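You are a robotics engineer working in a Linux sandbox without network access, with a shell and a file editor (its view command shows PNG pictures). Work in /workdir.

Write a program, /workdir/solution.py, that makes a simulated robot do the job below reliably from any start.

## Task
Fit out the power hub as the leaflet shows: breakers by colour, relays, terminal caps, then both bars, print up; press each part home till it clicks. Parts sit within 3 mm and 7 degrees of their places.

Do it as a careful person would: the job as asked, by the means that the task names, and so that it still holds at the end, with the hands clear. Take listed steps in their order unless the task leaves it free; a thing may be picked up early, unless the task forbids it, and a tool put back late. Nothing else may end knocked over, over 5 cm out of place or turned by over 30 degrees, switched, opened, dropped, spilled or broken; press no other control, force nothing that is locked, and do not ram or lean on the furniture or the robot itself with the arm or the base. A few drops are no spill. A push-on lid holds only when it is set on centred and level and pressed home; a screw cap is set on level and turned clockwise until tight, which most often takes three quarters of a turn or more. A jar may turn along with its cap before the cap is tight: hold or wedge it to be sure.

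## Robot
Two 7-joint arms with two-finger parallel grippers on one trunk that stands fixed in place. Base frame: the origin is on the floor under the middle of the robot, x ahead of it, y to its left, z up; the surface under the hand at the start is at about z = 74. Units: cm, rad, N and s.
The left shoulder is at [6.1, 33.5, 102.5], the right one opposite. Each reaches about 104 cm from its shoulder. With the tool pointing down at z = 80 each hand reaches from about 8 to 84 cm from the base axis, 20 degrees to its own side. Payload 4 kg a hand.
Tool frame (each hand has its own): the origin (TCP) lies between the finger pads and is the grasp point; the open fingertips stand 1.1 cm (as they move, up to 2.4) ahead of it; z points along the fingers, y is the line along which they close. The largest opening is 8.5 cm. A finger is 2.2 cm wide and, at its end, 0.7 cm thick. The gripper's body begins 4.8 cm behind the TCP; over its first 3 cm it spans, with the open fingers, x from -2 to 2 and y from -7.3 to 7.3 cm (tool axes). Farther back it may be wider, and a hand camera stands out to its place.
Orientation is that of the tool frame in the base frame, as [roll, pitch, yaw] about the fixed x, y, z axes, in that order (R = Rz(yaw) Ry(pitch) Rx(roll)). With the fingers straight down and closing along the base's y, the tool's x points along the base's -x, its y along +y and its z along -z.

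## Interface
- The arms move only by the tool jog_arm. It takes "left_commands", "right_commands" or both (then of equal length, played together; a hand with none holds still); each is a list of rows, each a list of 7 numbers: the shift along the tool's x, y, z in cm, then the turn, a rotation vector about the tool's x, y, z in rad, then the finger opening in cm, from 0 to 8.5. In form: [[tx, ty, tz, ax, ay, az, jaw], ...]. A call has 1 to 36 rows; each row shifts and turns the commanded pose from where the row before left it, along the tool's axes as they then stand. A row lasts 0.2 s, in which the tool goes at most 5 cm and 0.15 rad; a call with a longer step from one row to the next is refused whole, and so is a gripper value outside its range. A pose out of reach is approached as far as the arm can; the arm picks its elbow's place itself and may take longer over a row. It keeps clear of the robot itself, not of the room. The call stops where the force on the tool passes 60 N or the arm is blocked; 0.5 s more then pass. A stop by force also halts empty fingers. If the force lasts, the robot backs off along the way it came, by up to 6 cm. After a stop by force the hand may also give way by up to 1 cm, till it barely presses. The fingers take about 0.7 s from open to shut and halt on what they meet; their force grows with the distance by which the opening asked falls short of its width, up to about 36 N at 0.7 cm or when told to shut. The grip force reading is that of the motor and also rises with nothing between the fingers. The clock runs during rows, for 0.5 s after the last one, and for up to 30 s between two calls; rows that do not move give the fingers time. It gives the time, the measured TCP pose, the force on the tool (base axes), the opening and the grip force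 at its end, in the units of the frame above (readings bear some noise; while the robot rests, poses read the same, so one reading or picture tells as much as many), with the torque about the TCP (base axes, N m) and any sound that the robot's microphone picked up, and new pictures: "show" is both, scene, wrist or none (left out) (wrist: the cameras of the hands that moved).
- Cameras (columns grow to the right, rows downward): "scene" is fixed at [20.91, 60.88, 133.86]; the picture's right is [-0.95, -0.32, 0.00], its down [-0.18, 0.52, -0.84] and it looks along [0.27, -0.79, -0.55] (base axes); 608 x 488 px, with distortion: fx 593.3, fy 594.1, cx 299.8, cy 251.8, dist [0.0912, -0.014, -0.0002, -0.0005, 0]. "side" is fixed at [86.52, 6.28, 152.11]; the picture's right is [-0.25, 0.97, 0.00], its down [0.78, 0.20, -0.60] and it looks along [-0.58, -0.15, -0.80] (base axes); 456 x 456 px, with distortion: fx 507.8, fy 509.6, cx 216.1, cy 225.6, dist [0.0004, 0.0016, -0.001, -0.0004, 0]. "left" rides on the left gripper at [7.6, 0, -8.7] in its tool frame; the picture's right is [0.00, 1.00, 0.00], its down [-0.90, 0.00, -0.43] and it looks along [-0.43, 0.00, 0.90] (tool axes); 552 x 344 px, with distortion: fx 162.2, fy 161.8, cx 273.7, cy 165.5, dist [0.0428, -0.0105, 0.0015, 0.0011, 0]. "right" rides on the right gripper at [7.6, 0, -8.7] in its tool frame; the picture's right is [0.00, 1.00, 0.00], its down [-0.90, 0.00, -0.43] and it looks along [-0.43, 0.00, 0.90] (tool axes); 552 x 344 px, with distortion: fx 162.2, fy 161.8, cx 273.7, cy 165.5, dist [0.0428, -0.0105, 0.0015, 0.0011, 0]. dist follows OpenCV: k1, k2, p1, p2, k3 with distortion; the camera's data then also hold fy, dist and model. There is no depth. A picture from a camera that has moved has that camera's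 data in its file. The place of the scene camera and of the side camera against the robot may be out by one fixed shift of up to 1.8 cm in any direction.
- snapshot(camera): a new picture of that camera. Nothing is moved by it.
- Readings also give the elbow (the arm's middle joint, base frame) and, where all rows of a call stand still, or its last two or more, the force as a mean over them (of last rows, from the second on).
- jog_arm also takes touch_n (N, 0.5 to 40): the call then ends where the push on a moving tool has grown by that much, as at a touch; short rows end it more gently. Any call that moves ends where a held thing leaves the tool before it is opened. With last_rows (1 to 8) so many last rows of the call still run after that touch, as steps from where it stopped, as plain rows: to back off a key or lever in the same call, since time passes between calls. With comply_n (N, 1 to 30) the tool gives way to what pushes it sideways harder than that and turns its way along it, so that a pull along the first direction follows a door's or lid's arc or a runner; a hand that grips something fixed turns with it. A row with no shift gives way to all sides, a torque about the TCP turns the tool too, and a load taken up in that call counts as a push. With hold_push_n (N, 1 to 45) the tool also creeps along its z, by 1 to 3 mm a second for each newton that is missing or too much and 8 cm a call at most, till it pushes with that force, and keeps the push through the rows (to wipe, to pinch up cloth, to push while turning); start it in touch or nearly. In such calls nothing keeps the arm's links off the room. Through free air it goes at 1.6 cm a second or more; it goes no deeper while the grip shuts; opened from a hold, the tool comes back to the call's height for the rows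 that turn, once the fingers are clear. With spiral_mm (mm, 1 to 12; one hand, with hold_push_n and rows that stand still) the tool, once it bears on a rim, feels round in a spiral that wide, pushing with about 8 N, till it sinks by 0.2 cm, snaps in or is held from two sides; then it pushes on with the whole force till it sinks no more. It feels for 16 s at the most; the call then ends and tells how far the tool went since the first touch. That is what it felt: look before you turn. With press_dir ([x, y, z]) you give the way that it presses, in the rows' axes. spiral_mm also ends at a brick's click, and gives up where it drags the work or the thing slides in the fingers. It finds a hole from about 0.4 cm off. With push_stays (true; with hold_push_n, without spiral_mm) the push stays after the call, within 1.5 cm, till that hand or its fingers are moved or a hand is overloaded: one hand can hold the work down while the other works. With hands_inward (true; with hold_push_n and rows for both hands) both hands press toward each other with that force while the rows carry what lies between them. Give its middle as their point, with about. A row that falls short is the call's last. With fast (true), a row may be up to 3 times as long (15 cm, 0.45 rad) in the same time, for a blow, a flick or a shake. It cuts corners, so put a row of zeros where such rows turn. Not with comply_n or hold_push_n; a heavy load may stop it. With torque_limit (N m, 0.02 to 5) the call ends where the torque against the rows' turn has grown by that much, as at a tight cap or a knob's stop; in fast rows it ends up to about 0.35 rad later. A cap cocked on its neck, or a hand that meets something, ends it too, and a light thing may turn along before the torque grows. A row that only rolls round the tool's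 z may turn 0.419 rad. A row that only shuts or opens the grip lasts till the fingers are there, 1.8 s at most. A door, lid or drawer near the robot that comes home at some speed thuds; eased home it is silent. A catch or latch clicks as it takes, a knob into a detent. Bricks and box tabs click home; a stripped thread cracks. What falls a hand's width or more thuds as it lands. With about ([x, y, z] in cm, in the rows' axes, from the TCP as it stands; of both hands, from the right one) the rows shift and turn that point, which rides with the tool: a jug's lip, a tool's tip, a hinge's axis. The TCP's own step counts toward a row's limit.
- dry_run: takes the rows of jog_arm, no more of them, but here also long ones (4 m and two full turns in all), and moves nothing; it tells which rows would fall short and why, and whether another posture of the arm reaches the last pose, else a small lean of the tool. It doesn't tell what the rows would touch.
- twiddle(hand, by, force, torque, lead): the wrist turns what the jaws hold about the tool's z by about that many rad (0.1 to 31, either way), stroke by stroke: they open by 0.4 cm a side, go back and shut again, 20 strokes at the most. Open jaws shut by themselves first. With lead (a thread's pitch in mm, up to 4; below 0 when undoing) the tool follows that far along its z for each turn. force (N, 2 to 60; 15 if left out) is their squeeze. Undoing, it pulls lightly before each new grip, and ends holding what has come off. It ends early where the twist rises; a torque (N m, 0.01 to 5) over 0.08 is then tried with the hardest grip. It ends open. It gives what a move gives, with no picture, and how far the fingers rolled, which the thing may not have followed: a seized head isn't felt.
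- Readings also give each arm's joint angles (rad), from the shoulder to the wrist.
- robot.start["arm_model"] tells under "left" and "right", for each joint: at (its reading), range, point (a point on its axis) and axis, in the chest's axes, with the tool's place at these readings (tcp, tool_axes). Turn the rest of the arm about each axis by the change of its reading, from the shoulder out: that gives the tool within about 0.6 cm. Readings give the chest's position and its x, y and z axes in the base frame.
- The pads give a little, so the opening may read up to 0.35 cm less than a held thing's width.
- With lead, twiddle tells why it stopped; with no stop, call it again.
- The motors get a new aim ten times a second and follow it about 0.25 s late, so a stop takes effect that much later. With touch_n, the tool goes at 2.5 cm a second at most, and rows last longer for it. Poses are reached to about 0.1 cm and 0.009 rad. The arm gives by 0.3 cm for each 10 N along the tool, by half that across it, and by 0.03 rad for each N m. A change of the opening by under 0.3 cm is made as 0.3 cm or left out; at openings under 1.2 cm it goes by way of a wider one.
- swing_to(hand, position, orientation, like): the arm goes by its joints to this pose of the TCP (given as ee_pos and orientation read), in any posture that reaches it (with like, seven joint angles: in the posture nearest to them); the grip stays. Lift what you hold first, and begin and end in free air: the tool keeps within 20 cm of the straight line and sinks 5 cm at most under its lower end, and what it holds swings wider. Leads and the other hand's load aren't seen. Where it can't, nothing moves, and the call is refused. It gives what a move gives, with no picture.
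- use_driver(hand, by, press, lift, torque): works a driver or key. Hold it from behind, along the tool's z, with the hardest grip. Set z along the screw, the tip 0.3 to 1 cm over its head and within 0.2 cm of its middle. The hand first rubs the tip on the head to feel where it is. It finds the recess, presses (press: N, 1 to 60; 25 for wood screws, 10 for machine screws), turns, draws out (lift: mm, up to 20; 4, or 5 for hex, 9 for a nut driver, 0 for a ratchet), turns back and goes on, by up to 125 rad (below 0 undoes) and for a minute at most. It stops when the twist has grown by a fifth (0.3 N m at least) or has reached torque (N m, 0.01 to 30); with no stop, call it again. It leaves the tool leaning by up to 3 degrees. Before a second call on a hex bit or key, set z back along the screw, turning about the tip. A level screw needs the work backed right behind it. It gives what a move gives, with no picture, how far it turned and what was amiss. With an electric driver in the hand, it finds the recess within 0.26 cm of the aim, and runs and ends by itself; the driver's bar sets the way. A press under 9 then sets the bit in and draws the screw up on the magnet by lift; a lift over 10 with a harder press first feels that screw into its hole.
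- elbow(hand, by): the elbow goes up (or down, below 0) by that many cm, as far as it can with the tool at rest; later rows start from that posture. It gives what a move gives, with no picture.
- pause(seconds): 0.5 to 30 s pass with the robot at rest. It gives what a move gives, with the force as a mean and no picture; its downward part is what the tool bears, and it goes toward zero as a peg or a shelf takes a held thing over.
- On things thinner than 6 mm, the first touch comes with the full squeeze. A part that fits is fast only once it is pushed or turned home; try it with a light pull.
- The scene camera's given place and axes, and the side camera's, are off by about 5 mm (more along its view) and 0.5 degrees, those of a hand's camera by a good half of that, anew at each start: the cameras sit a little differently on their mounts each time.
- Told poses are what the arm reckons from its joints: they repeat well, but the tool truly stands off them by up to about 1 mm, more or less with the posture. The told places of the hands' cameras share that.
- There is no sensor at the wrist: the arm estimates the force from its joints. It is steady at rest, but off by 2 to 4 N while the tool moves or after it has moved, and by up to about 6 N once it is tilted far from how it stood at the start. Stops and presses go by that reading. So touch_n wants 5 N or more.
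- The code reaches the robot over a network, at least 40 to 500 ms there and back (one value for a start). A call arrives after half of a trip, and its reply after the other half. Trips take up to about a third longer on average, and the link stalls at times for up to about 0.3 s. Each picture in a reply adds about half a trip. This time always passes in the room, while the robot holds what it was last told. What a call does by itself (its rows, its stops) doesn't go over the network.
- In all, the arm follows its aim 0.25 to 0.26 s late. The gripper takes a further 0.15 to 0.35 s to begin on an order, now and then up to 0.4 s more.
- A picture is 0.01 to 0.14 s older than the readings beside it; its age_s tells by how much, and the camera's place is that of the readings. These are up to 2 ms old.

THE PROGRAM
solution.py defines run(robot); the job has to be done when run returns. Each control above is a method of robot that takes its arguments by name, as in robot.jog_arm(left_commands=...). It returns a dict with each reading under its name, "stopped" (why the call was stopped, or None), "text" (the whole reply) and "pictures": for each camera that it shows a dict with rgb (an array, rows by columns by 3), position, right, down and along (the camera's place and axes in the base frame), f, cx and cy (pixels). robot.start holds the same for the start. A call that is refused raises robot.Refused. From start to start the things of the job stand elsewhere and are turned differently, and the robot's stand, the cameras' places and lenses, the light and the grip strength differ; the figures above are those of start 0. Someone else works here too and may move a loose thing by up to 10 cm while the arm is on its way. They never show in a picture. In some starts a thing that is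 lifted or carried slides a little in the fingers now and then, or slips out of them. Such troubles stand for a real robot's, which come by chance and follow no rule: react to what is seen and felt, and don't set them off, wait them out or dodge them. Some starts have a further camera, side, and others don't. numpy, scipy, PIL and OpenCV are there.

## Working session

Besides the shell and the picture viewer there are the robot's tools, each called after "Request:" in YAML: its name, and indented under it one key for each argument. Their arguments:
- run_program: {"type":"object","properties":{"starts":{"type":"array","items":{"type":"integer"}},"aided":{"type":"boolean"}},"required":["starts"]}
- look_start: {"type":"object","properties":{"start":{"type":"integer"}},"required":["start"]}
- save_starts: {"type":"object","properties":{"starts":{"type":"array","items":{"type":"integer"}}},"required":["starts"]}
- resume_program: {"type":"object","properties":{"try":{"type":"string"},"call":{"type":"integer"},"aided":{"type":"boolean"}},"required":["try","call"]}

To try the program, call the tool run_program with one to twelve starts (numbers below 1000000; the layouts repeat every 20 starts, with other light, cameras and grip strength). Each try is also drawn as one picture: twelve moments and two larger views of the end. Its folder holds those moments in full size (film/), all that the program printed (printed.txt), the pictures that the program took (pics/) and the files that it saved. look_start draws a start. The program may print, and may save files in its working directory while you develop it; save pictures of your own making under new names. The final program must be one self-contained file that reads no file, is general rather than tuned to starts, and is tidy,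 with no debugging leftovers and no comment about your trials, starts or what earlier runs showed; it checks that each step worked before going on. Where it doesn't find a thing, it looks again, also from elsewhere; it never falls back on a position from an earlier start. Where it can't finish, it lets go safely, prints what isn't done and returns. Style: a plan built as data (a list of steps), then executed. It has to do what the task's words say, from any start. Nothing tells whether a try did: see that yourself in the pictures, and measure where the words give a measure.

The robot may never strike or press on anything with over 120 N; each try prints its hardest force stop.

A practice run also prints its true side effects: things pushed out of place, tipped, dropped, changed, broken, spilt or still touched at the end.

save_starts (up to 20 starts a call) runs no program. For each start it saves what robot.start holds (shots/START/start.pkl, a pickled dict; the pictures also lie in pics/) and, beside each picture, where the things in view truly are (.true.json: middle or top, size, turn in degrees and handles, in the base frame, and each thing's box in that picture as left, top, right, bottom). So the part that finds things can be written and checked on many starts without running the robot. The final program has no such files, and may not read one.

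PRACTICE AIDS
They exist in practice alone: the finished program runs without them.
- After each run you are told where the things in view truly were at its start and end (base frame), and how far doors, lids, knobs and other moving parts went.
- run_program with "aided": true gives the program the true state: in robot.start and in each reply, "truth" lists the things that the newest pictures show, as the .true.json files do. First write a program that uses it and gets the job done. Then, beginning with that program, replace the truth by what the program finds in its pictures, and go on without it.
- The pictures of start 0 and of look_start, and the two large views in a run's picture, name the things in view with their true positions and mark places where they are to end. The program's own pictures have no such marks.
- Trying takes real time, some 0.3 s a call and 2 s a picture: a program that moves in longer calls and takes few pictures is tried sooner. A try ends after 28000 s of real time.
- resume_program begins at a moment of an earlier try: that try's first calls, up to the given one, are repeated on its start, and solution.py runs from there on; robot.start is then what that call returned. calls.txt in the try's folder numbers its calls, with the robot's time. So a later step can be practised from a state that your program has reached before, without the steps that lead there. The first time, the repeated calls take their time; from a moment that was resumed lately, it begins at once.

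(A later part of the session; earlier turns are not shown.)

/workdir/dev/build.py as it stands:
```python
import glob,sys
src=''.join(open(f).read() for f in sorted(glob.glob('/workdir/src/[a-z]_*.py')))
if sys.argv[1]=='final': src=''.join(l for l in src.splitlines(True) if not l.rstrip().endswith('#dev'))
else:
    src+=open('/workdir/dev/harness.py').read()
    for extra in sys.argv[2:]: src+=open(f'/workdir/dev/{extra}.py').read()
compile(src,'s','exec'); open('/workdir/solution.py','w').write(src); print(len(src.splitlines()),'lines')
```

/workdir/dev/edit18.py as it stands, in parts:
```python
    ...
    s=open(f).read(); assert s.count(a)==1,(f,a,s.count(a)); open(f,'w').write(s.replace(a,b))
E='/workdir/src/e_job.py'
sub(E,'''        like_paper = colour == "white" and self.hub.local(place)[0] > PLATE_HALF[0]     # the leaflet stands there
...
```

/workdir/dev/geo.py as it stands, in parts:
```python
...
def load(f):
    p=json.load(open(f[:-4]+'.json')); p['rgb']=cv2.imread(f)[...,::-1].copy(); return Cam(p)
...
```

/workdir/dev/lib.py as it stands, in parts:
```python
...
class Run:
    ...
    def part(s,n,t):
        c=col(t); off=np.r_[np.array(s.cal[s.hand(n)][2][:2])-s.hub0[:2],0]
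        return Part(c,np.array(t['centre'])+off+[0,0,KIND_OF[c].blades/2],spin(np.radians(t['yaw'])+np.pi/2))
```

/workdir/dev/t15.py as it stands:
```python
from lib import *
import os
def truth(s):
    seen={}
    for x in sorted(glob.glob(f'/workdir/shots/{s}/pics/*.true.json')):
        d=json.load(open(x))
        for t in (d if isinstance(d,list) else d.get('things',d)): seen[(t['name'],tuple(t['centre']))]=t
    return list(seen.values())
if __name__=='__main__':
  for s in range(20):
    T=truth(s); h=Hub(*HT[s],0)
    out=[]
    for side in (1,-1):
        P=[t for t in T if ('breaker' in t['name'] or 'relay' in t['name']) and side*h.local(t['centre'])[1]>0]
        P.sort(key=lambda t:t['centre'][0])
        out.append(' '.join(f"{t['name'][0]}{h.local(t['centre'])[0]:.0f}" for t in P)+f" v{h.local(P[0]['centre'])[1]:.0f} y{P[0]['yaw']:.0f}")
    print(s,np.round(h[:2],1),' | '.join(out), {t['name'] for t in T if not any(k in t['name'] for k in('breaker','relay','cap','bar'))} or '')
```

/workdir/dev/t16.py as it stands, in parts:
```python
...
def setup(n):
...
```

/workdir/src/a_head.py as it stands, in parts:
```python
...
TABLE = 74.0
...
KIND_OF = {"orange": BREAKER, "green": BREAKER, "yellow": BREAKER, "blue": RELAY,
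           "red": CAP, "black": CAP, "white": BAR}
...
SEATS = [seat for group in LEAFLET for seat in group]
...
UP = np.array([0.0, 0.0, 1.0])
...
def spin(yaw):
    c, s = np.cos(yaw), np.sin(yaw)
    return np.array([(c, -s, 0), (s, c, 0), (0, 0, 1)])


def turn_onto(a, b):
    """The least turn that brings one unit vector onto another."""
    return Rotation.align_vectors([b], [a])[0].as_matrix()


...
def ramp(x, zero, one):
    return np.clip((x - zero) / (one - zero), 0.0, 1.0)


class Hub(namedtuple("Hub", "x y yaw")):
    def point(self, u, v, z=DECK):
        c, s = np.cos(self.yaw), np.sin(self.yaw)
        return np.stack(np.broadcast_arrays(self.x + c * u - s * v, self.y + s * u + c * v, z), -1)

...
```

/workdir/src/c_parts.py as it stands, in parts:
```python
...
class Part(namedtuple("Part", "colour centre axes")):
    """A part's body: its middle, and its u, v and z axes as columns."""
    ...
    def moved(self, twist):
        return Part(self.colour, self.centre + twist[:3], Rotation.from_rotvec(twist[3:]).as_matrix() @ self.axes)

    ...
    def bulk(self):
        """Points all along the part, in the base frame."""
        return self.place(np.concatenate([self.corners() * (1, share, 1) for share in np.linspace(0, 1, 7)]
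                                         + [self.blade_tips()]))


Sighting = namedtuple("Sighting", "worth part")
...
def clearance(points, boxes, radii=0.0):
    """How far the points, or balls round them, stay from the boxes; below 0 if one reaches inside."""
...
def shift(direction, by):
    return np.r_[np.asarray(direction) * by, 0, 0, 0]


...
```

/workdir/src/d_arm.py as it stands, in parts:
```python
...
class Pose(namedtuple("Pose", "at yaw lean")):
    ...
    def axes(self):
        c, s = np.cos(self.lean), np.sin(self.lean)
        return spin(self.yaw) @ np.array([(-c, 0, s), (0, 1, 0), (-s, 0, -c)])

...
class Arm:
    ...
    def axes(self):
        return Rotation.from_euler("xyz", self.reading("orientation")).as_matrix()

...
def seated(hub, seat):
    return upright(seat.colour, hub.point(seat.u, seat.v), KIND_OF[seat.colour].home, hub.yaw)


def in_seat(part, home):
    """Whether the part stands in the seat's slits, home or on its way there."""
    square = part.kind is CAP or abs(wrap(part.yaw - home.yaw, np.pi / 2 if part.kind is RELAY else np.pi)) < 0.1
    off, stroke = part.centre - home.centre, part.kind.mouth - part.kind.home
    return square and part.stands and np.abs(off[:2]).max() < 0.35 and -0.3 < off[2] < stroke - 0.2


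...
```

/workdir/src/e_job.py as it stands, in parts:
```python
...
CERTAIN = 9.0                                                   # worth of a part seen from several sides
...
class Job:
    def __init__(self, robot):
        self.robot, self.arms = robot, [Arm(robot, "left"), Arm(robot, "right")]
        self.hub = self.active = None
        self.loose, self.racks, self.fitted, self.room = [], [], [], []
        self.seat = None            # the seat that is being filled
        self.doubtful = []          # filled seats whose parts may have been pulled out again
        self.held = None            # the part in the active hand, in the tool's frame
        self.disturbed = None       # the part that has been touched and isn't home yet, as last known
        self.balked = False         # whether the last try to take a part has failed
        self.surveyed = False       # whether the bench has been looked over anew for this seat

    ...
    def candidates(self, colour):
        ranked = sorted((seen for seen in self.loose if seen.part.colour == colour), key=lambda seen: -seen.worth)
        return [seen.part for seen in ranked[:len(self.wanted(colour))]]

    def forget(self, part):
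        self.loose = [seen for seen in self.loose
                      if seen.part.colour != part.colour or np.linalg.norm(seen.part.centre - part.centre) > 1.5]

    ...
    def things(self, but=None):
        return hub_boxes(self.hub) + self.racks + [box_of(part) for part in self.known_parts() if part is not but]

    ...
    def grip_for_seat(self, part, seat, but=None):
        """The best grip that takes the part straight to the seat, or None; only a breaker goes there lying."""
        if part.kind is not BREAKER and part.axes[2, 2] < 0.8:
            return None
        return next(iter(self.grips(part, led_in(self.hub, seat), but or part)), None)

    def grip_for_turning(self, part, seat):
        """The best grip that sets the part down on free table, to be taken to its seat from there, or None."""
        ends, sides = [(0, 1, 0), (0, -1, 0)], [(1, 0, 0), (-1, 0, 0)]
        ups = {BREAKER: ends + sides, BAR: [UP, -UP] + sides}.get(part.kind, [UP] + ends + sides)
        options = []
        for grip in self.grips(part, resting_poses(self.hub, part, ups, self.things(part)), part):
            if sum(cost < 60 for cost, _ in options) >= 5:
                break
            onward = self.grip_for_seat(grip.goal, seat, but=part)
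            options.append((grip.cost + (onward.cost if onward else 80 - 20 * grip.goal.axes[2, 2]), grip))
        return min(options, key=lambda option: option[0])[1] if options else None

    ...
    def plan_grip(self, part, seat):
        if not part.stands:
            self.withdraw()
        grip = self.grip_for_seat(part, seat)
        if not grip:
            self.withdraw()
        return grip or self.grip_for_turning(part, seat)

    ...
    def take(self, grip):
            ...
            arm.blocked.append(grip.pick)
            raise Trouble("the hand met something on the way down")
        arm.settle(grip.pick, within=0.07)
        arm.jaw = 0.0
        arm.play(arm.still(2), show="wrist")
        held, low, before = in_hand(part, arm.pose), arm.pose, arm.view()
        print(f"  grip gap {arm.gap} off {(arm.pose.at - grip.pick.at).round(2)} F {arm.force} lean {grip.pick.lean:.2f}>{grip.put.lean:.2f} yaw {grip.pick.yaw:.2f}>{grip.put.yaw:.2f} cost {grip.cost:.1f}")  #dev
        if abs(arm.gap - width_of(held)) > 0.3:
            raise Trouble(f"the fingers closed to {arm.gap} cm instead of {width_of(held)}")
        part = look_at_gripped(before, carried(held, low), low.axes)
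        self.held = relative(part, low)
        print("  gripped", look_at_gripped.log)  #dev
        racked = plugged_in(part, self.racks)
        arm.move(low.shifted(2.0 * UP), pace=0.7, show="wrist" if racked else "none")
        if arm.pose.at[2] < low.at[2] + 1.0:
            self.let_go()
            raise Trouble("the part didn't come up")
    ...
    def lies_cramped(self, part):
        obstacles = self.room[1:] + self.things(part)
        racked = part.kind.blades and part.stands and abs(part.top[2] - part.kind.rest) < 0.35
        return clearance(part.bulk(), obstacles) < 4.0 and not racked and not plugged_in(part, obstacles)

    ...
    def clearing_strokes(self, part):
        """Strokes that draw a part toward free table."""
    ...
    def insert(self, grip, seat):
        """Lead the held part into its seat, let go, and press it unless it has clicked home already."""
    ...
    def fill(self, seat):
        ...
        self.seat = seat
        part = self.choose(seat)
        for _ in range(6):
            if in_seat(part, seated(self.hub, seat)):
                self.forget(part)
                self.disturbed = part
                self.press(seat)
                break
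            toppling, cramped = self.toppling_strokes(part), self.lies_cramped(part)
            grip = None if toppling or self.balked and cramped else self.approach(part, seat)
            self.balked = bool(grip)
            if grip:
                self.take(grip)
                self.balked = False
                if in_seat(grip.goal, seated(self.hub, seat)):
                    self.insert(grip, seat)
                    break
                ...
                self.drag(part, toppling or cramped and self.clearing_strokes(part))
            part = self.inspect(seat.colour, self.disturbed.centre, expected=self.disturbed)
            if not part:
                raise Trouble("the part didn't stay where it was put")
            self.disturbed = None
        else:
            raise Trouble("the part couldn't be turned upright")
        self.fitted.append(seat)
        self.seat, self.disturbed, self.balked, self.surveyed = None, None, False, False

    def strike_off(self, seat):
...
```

```bash
cd /workdir/dev && python3 - <<'EOF'
import pickle,numpy as np,collections,re
for s in (134,96,97,88,110):
  L=pickle.load(open(f'../runs/036_start{s}/log.pkl','rb'))
  D=[(n,k,r) for n,name,k,r in L if name=='dry_run']
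  print(s,len(D),'ok',sum('fall short' not in r['text'] for n,k,r in D), [n for n,k,r in D][::40])
  if s==134:
    for n,k,r in D[-3:]: print(n,list(k),r['text'][:500])
EOF
grep -E "grip gap" ../runs/036_start{97,88,110}/log.txt | grep -E "gap 2.(5|6|1|2)" | sed 's/.*start//;s/off.*lean//' | grep -vE "0\.[012][05]>-?0\.[012][05]"; cat t16.py | head -30
```

```text
134 14 ok 13 [47]
285 ['right_commands'] every row is in reach
299 ['right_commands'] every row is in reach
300 ['right_commands'] right hand would fall short: row 5, 6, 7, 8 (row 5: joint 6 at its end (1 is at the shoulder); short by 0.0 cm and 0.122 rad; no clear posture reaches the last pose from here; it does with the tool turned by [0.105, -0.175, -0.157] rad about the base axes)
96 61 ok 61 [120, 324]
97 319 ok 319 [91, 170, 210, 250, 290, 330, 517, 557]
88 316 ok 306 [123, 284, 324, 364, 404, 444, 484, 524]
110 65 ok 51 [61, 156]
97/log.txt:  grip gap 2.61  0.50>-1.07 yaw -0.02>0.52 cost 11.0
88/log.txt:  grip gap 2.58  0.65>-0.92 yaw -0.04>1.05 cost 11.1
88/log.txt:  grip gap 2.21  0.55>-1.02 yaw 0.47>0.52 cost 22.1
# offline planner test from the true layouts
from t15 import *
import io,contextlib
import os
FOOT=pickle.load(open("foot.pkl","rb")) if os.path.exists("foot.pkl") else {}
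class Fake:
    Refused=KeyError
    def __init__(s,n): s.start=pickle.load(open(f'/workdir/shots/{n}/start.pkl','rb')); s.dry=0
    def dry_run(s,**k):
        s.dry+=1; rows=list(k.values())[0]; assert len(rows)<=36,len(rows); return {'text':'ok'}
def setup(n):
    job=Job(Fake(n)); job.hub=Hub(*HT[n],0.); job.withdraw=lambda:None; job.room=surroundings(job.hub,*FOOT.get(n,(10,0)))
    for a in job.arms:
        a.hub=job.hub; a.parked=True; a.yaw=a.side*.5
        p=Pose(PARKED*(1,a.side,1),a.yaw,0.); a.reply={a.hand+'_ee_pos':p.at,a.hand+'_orientation':Rotation.from_matrix(p.axes).as_euler('xyz')}
    seen=[]
    for t in truth(n):
        c=col(t); p=upright(c,t['centre'],KIND_OF[c].rest,np.radians(t['yaw'])+np.pi/2)
        job.loose.append(Sighting(1,p))
    for side in (1,-1): job.racks.append(rack_of([x.part for x in job.loose if x.part.kind.blades and side*job.hub.local(x.part.centre)[1]>0]))
    return job
if __name__=='__main__':
  for n in map(int,sys.argv[1:]):
    job=setup(n); out=[]; t0=time.time()
    for seat in (s for g in LEAFLET for s in g):
        part=job.choose(seat); g=job.grip_for_seat(part,seat)
        if g is None: out.append('NONE')
        else:
            out.append(f"{g.arm.hand[0]}{g.cost:.0f}"+(f"/{g.pick.lean:.2f}" if g.pick.lean else '')+('E' if part.kind is BREAKER and g.opening>3 else ''))
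            for a in job.arms: a.parked=a is not g.arm
```

```bash
cd /workdir && cat > dev/edit19.py <<'EOF'
def sub(f,a,b):
    s=open(f).read(); assert s.count(a)==1,(f,a,s.count(a)); open(f,'w').write(s.replace(a,b))
E='/workdir/src/e_job.py'
sub(E,'''        """The best grip that sets the part down on free table, to be taken to its seat from there, or None."""
''','''        """The best grip that sets the part down on free table, to be taken to its seat from there, or None.

        Failing that, the part is laid another way than before, best along the bench, where a hand has room to lean.
        """
''')
sub(E,'''            onward = self.grip_for_seat(grip.goal, seat, but=part)
            options.append((grip.cost + (onward.cost if onward else 80 - 20 * grip.goal.axes[2, 2]), grip))
''','''            onward, pointing = self.grip_for_seat(grip.goal, seat, but=part), grip.goal.axes[:, 2]
            stale = sum(ramp(pointing @ old, 0.3, 0.9) for old in self.pointed)
            detour = 80 - 20 * pointing[2] + 10 * abs(pointing[0]) + 25 * stale
            options.append((grip.cost + (onward.cost if onward else detour), grip))
''')
sub(E,'''        self.balked = False         # whether''','''        self.pointed = []           # the ways in which the top of this seat's part has pointed
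        self.balked = False         # whether''')
sub(E,'''            toppling, cramped = self''','''            self.pointed.append(part.axes[:, 2])
            toppling, cramped = self''')
sub(E,'''        self.seat, self.disturbed, self.balked, self.surveyed = None, None, False, False
''','''        self.seat, self.disturbed, self.pointed, self.balked, self.surveyed = None, None, [], False, False
''')
EOF
python3 dev/edit19.py; cd dev; cat > t36.py <<'EOF'
# offline: how many regrips a fallen part needs
from t16 import *
from multiprocessing import Pool
def case(a):
    n,k=a; rng=np.random.default_rng(n*100+k); job=setup(n)
    seat=SEATS[[3,10,12,7,11,13][k%6]]
    for s in SEATS[:SEATS.index(seat)+1]:
        job.forget(job.candidates(s.colour)[0])
        if s!=seat: job.fitted.append(s)
    kind=KIND_OF[seat.colour]
    while True:
        up=[(1,0,0),(0,1,0),(0,0,-1),(-1,0,0)][rng.choice(4,p=[.5,.2,.15,.15])]
        p=Part(seat.colour,np.zeros(3),spin(rng.uniform(0,6.3))@turn_onto(up,UP))
        p=p._replace(centre=job.hub.point(rng.uniform(-24,7),rng.uniform(-20,20),TABLE-p.foot))
        if clearance(p.bulk(),job.things())>0.3: break
    out=[]; t0=time.time()
    for step in range(8):
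        job.loose=[x for x in job.loose if x.worth!=CERTAIN]; job.loose.insert(0,Sighting(CERTAIN,p)); job.pointed.append(p.axes[:,2])
        g=job.plan_grip(p,seat)
        if g is None:
            st=job.lies_cramped(p) and job.clearing_strokes(p)
            if not st: out.append('STUCK'); break
            q=p.moved(shift(st[0].way,0.8)); out.append('draw')
            if clearance(q.bulk(),job.things(p))<-0.1: out.append('BUMP'); break
            p=q; continue
        if in_seat(g.goal,seated(job.hub,seat)): out.append('in'); break
        p=g.goal.moved(shift(UP,TABLE-g.goal.foot)); out.append('%.0f,%.0f,%.0f'%tuple(p.axes[:,2]*9))
    return n,k,kind.name,out,round(time.time()-t0)
if __name__=='__main__':
    import os,collections
    with Pool(os.cpu_count()) as P: R=P.map(case,[(n,k) for n in range(20) for k in range(int(sys.argv[1]))],1)
    print(collections.Counter((r[2],len(r[3]),r[3][-1]=='in') for r in R).most_common())
    for r in R:
        if len(r[3])>3 or r[3][-1]!='in': print(r)
EOF
nproc; OMP_NUM_THREADS=1 timeout 570 python3 t36.py 6
```

```text
2
[(('breaker', 1, True), 33), (('relay', 2, True), 29), (('cap', 2, True), 29), (('cap', 3, True), 11), (('relay', 3, True), 11), (('breaker', 2, True), 7)]
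```

```bash
cd /workdir && python3 dev/build.py dev drops
```

```text
2038 lines
```

Request:
run_program:
  starts: [96,134,126,139]

```text
start 96: the program ran to its end; ended at 1014 s after 870 calls; force stops 0; side effects: none; picture: runs/037_start96/film.png
truly, at the start (base frame, cm): relay middle [79.4, 19.7, 76.5], turned 8.0 degrees; relay middle [71.1, -25.5, 76.5], turned -13.0 degrees; orange breaker middle [69.9, 18.4, 76.4], turned 8.0 degrees; green breaker middle [53.9, -21.6, 76.4], turned -13.0 degrees; orange breaker middle [58.0, 16.8, 76.4], turned 8.0 degrees; yellow breaker middle [61.7, -23.3, 76.4], turned -13.0 degrees; green breaker middle [50.0, -20.7, 76.4], turned -13.0 degrees; yellow breaker middle [62.0, 17.3, 76.4], turned 8.0 degrees; orange breaker middle [65.6, -24.2, 76.4], turned -13.0 degrees; green breaker middle [65.9, 17.9, 76.4], turned 8.0 degrees; orange breaker middle [73.8, 18.9, 76.4], turned 8.0 degrees; yellow breaker middle [57.8, -22.5, 76.4], turned -13.0 degrees; black terminal cap middle [48.4, -9.3, 75.0], turned 109.0 degrees; retaining bar middle [53.5, -6.6, 74.5], turned -98.0 degrees; red terminal cap middle [52.1, 6.7, 75.0], turned -17.0 degrees; retaining bar middle [61.1, -0.1, 74.5], turned -83.0 degrees
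truly, at the end (base frame, cm): relay middle [69.5, 0.2, 77.9], turned -90.0 degrees; relay middle [75.5, 0.2, 77.9], turned 90.0 degrees; orange breaker middle [69.5, -5.0, 77.7], turned -89.0 degrees; green breaker middle [69.5, -14.6, 77.7], turned 90.0 degrees; orange breaker middle [75.5, -12.2, 77.7], turned -90.0 degrees; yellow breaker middle [75.5, -14.6, 77.7], turned 90.0 degrees; green breaker middle [75.5, -9.8, 77.7], turned 90.0 degrees; yellow breaker middle [75.5, -5.0, 77.7], turned -90.0 degrees; orange breaker middle [69.5, -9.8, 77.7], turned 91.0 degrees; green breaker middle [69.5, -7.4, 77.7], turned -90.0 degrees; orange breaker middle [75.5, -7.4, 77.7], turned 90.0 degrees; yellow breaker middle [69.5, -12.2, 77.7], turned 90.0 degrees; black terminal cap middle [69.5, 4.3, 78.2], turned -144.0 degrees; retaining bar middle [69.5, -9.8, 80.0], turned -90.0 degrees; red terminal cap middle [75.5, 4.3, 78.2], turned -15.0 degrees; retaining bar middle [75.5, -9.8, 80.0], turned -90.0 degrees
 orange breaker at -1.4 cm in the far row: the fingers closed to 0.0 cm instead of 2.9
 orange breaker at -1.4 cm in the far row: the fingers closed to 0.0 cm instead of 2.9
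The hub is fitted out.
 calls 870 clock 1013.7

start 134: the program ran to its end; ended at 1299 s after 515 calls; force stops 0; side effects: none; picture: runs/037_start134/film.png
truly, at the start (base frame, cm): relay middle [70.1, 11.4, 76.5], turned -2.0 degrees; relay middle [62.0, -28.5, 76.5], turned -8.0 degrees; orange breaker middle [60.5, 11.7, 76.4], turned -2.0 degrees; green breaker middle [44.6, -26.1, 76.4], turned -8.0 degrees; orange breaker middle [48.5, 12.2, 76.4], turned -2.0 degrees; yellow breaker middle [52.5, -27.2, 76.4], turned -8.0 degrees; green breaker middle [40.6, -25.5, 76.4], turned -8.0 degrees; yellow breaker middle [52.5, 12.1, 76.4], turned -2.0 degrees; orange breaker middle [56.5, -27.7, 76.4], turned -8.0 degrees; green breaker middle [56.5, 11.9, 76.4], turned -2.0 degrees; orange breaker middle [64.5, 11.6, 76.4], turned -2.0 degrees; yellow breaker middle [48.6, -26.6, 76.4], turned -8.0 degrees; black terminal cap middle [39.3, -13.0, 75.0], turned 122.0 degrees; retaining bar middle [41.6, 1.5, 74.5], turned -108.0 degrees; red terminal cap middle [51.2, 5.4, 75.0], turned 106.0 degrees; retaining bar middle [49.2, -7.0, 74.5], turned -96.0 degrees
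truly, at the end (base frame, cm): relay middle [65.5, 0.2, 77.9], turned -90.0 degrees; relay middle [59.5, 0.2, 77.9], turned -90.0 degrees; orange breaker middle [65.5, -12.2, 77.7], turned 90.0 degrees; green breaker middle [59.5, -7.4, 77.7], turned 90.0 degrees; orange breaker middle [65.5, -7.4, 77.7], turned 90.0 degrees; yellow breaker middle [59.5, -12.2, 77.7], turned 90.0 degrees; green breaker middle [59.5, -14.6, 77.7], turned 90.0 degrees; yellow breaker middle [65.5, -5.0, 77.7], turned 90.0 degrees; orange breaker middle [59.5, -9.8, 77.7], turned 90.0 degrees; green breaker middle [65.5, -9.8, 77.7], turned 91.0 degrees; orange breaker middle [59.5, -5.0, 77.7], turned -90.0 degrees; yellow breaker middle [65.5, -14.6, 77.7], turned 90.0 degrees; black terminal cap middle [59.5, 4.3, 78.2], turned 124.0 degrees; retaining bar middle [59.5, -9.8, 80.0], turned 90.0 degrees; red terminal cap middle [65.5, 4.3, 78.2], turned 135.0 degrees; retaining bar middle [65.5, -9.8, 80.0], turned -90.0 degrees
 green breaker at -8.6 cm in the near row: the right arm was stopped: stopped in row 14 (right hand): the held thing left the tool; the commanded pos
 blue relay at 6.2 cm in the far row: the part is held askew
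 white bar at -3.8 cm in the far row: the white part isn't where it was
The hub is fitted out.
 calls 515 clock 1298.5

start 126: the program ran to its end; ended at 1378 s after 637 calls; force stops 0; side effects: none; picture: runs/037_start126/film.png
truly, at the start (base frame, cm): relay middle [65.0, 19.6, 76.5], turned -7.0 degrees; relay middle [65.7, -20.1, 76.5], turned 4.0 degrees; orange breaker middle [55.4, 20.8, 76.4], turned -7.0 degrees; green breaker middle [48.1, -21.2, 76.4], turned 4.0 degrees; orange breaker middle [43.5, 22.2, 76.4], turned -7.0 degrees; yellow breaker middle [56.1, -20.7, 76.4], turned 4.0 degrees; green breaker middle [44.1, -21.5, 76.4], turned 4.0 degrees; yellow breaker middle [47.5, 21.8, 76.4], turned -7.0 degrees; orange breaker middle [60.1, -20.5, 76.4], turned 4.0 degrees; green breaker middle [51.5, 21.3, 76.4], turned -7.0 degrees; orange breaker middle [59.4, 20.3, 76.4], turned -7.0 degrees; yellow breaker middle [52.1, -21.0, 76.4], turned 4.0 degrees; black terminal cap middle [41.3, -12.7, 75.0], turned 64.0 degrees; retaining bar middle [45.6, -4.7, 74.5], turned -87.0 degrees; red terminal cap middle [39.7, -7.0, 75.0], turned 61.0 degrees; retaining bar middle [52.0, 0.2, 74.5], turned -93.0 degrees
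truly, at the end (base frame, cm): relay middle [65.5, 5.2, 77.9], turned -90.0 degrees; relay middle [59.5, 5.2, 77.9], turned -90.0 degrees; orange breaker middle [59.5, -4.8, 77.7], turned -89.0 degrees; green breaker middle [65.5, -4.8, 77.7], turned 90.0 degrees; orange breaker middle [59.5, 0.0, 77.7], turned 91.0 degrees; yellow breaker middle [59.5, -7.2, 77.7], turned 91.0 degrees; green breaker middle [59.5, -9.6, 77.7], turned 90.0 degrees; yellow breaker middle [65.5, 0.0, 77.7], turned -89.0 degrees; orange breaker middle [65.5, -7.2, 77.7], turned 90.0 degrees; green breaker middle [59.5, -2.4, 77.7], turned -90.0 degrees; orange breaker middle [65.5, -2.4, 77.7], turned -90.0 degrees; yellow breaker middle [65.5, -9.6, 77.7], turned 90.0 degrees; black terminal cap middle [59.5, 9.3, 78.2], turned 64.0 degrees; retaining bar middle [65.5, -4.8, 80.0], turned -90.0 degrees; red terminal cap middle [65.5, 9.3, 78.2], turned 69.0 degrees; retaining bar middle [59.5, -4.8, 80.0], turned -90.0 degrees
 yellow breaker at -6.2 cm in the near row: the fingers closed to 2.28 cm instead of 3.4000000000000004
The hub is fitted out.
 calls 637 clock 1377.8

start 139: the program ran to its end; ended at 871 s after 622 calls; force stops 0; side effects: none; picture: runs/037_start139/film.png
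truly, at the start (base frame, cm): relay middle [65.4, 22.9, 76.5], turned -25.0 degrees; relay middle [64.0, -15.7, 76.5], turned 4.0 degrees; orange breaker middle [56.7, 26.9, 76.4], turned -25.0 degrees; green breaker middle [46.4, -16.9, 76.4], turned 4.0 degrees; orange breaker middle [45.8, 31.9, 76.4], turned -25.0 degrees; yellow breaker middle [54.4, -16.4, 76.4], turned 4.0 degrees; green breaker middle [42.4, -17.2, 76.4], turned 4.0 degrees; yellow breaker middle [49.4, 30.3, 76.4], turned -25.0 degrees; orange breaker middle [58.4, -16.1, 76.4], turned 4.0 degrees; green breaker middle [53.1, 28.6, 76.4], turned -25.0 degrees; orange breaker middle [60.3, 25.2, 76.4], turned -25.0 degrees; yellow breaker middle [50.4, -16.7, 76.4], turned 4.0 degrees; black terminal cap middle [40.4, 1.4, 75.0], turned 96.0 degrees; retaining bar middle [44.1, 6.7, 74.5], turned -89.0 degrees; red terminal cap middle [39.5, 24.7, 75.0], turned -109.0 degrees; retaining bar middle [49.3, -0.3, 74.5], turned -97.0 degrees
truly, at the end (base frame, cm): relay middle [65.5, 10.2, 77.9], turned 90.0 degrees; relay middle [59.5, 10.2, 77.9], turned -90.0 degrees; orange breaker middle [59.5, 5.0, 77.7], turned 90.0 degrees; green breaker middle [59.5, -4.6, 77.7], turned 90.0 degrees; orange breaker middle [65.5, 2.6, 77.7], turned -89.0 degrees; yellow breaker middle [59.5, -2.2, 77.7], turned 90.0 degrees; green breaker middle [65.5, 0.2, 77.7], turned 90.0 degrees; yellow breaker middle [65.5, 5.0, 77.7], turned 90.0 degrees; orange breaker middle [65.5, -2.2, 77.7], turned 90.0 degrees; green breaker middle [59.5, 2.6, 77.7], turned -91.0 degrees; orange breaker middle [59.5, 0.2, 77.7], turned -90.0 degrees; yellow breaker middle [65.5, -4.6, 77.7], turned 90.0 degrees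; black terminal cap middle [59.5, 14.3, 78.2], turned 97.0 degrees; retaining bar middle [59.5, 0.2, 80.0], turned -90.0 degrees; red terminal cap middle [65.5, 14.3, 78.2], turned -130.0 degrees; retaining bar middle [65.5, 0.2, 80.0], turned -90.0 degrees
 white bar at -3.8 cm in the near row: the white part isn't where it was
The hub is fitted out.
 calls 622 clock 871.3
```

```bash
cd /workdir && sed -i 's/instead of {width_of(held)}")/instead of {width_of(held):.1f}")/' src/e_job.py && python3 dev/build.py final && python3 dev/unused.py; awk 'length>120' solution.py; grep -nE "#dev|open\(|pickle|truth|\.log\b" solution.py; python3 -m pyflakes solution.py 2>&1 | head; grep -n "print(" solution.py; cp solution.py dev/final_v6.py; rm -rf dev/src_v6; cp -r src dev/src_v6
```

```text
1948 lines
unused top ['run', '__init__']
attrs never read []
246:    warmth, light = np.log(rgb[..., 0] / rgb[..., 2]), rgb.mean(2)
480:        score = np.log(merit @ facing / (facing.sum(0) + 1e-6) + 0.5).sum(1)
647:    return seen.sum() > 300 and np.log(rose / was).std() < 0.8 * np.log(stayed / was).std()
python3.13: No module named pyflakes
567:        found.append((likeness(view, part, tint, wood), relay_by_its_print(view, part) if kind is RELAY else part))
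571:def relay_by_its_print(view, part):
587:        part = relay_by_its_print(view, part)
832:        part = relay_by_its_print(views[0], part)
1905:                print(f"While clearing the hands: {trouble}")
1934:            print(f"Could not yet {step.name}: {trouble}")
1946:        print("Not done: " + "; ".join(step.name for step in plan))
1948:        print("The hub is fitted out.")
```

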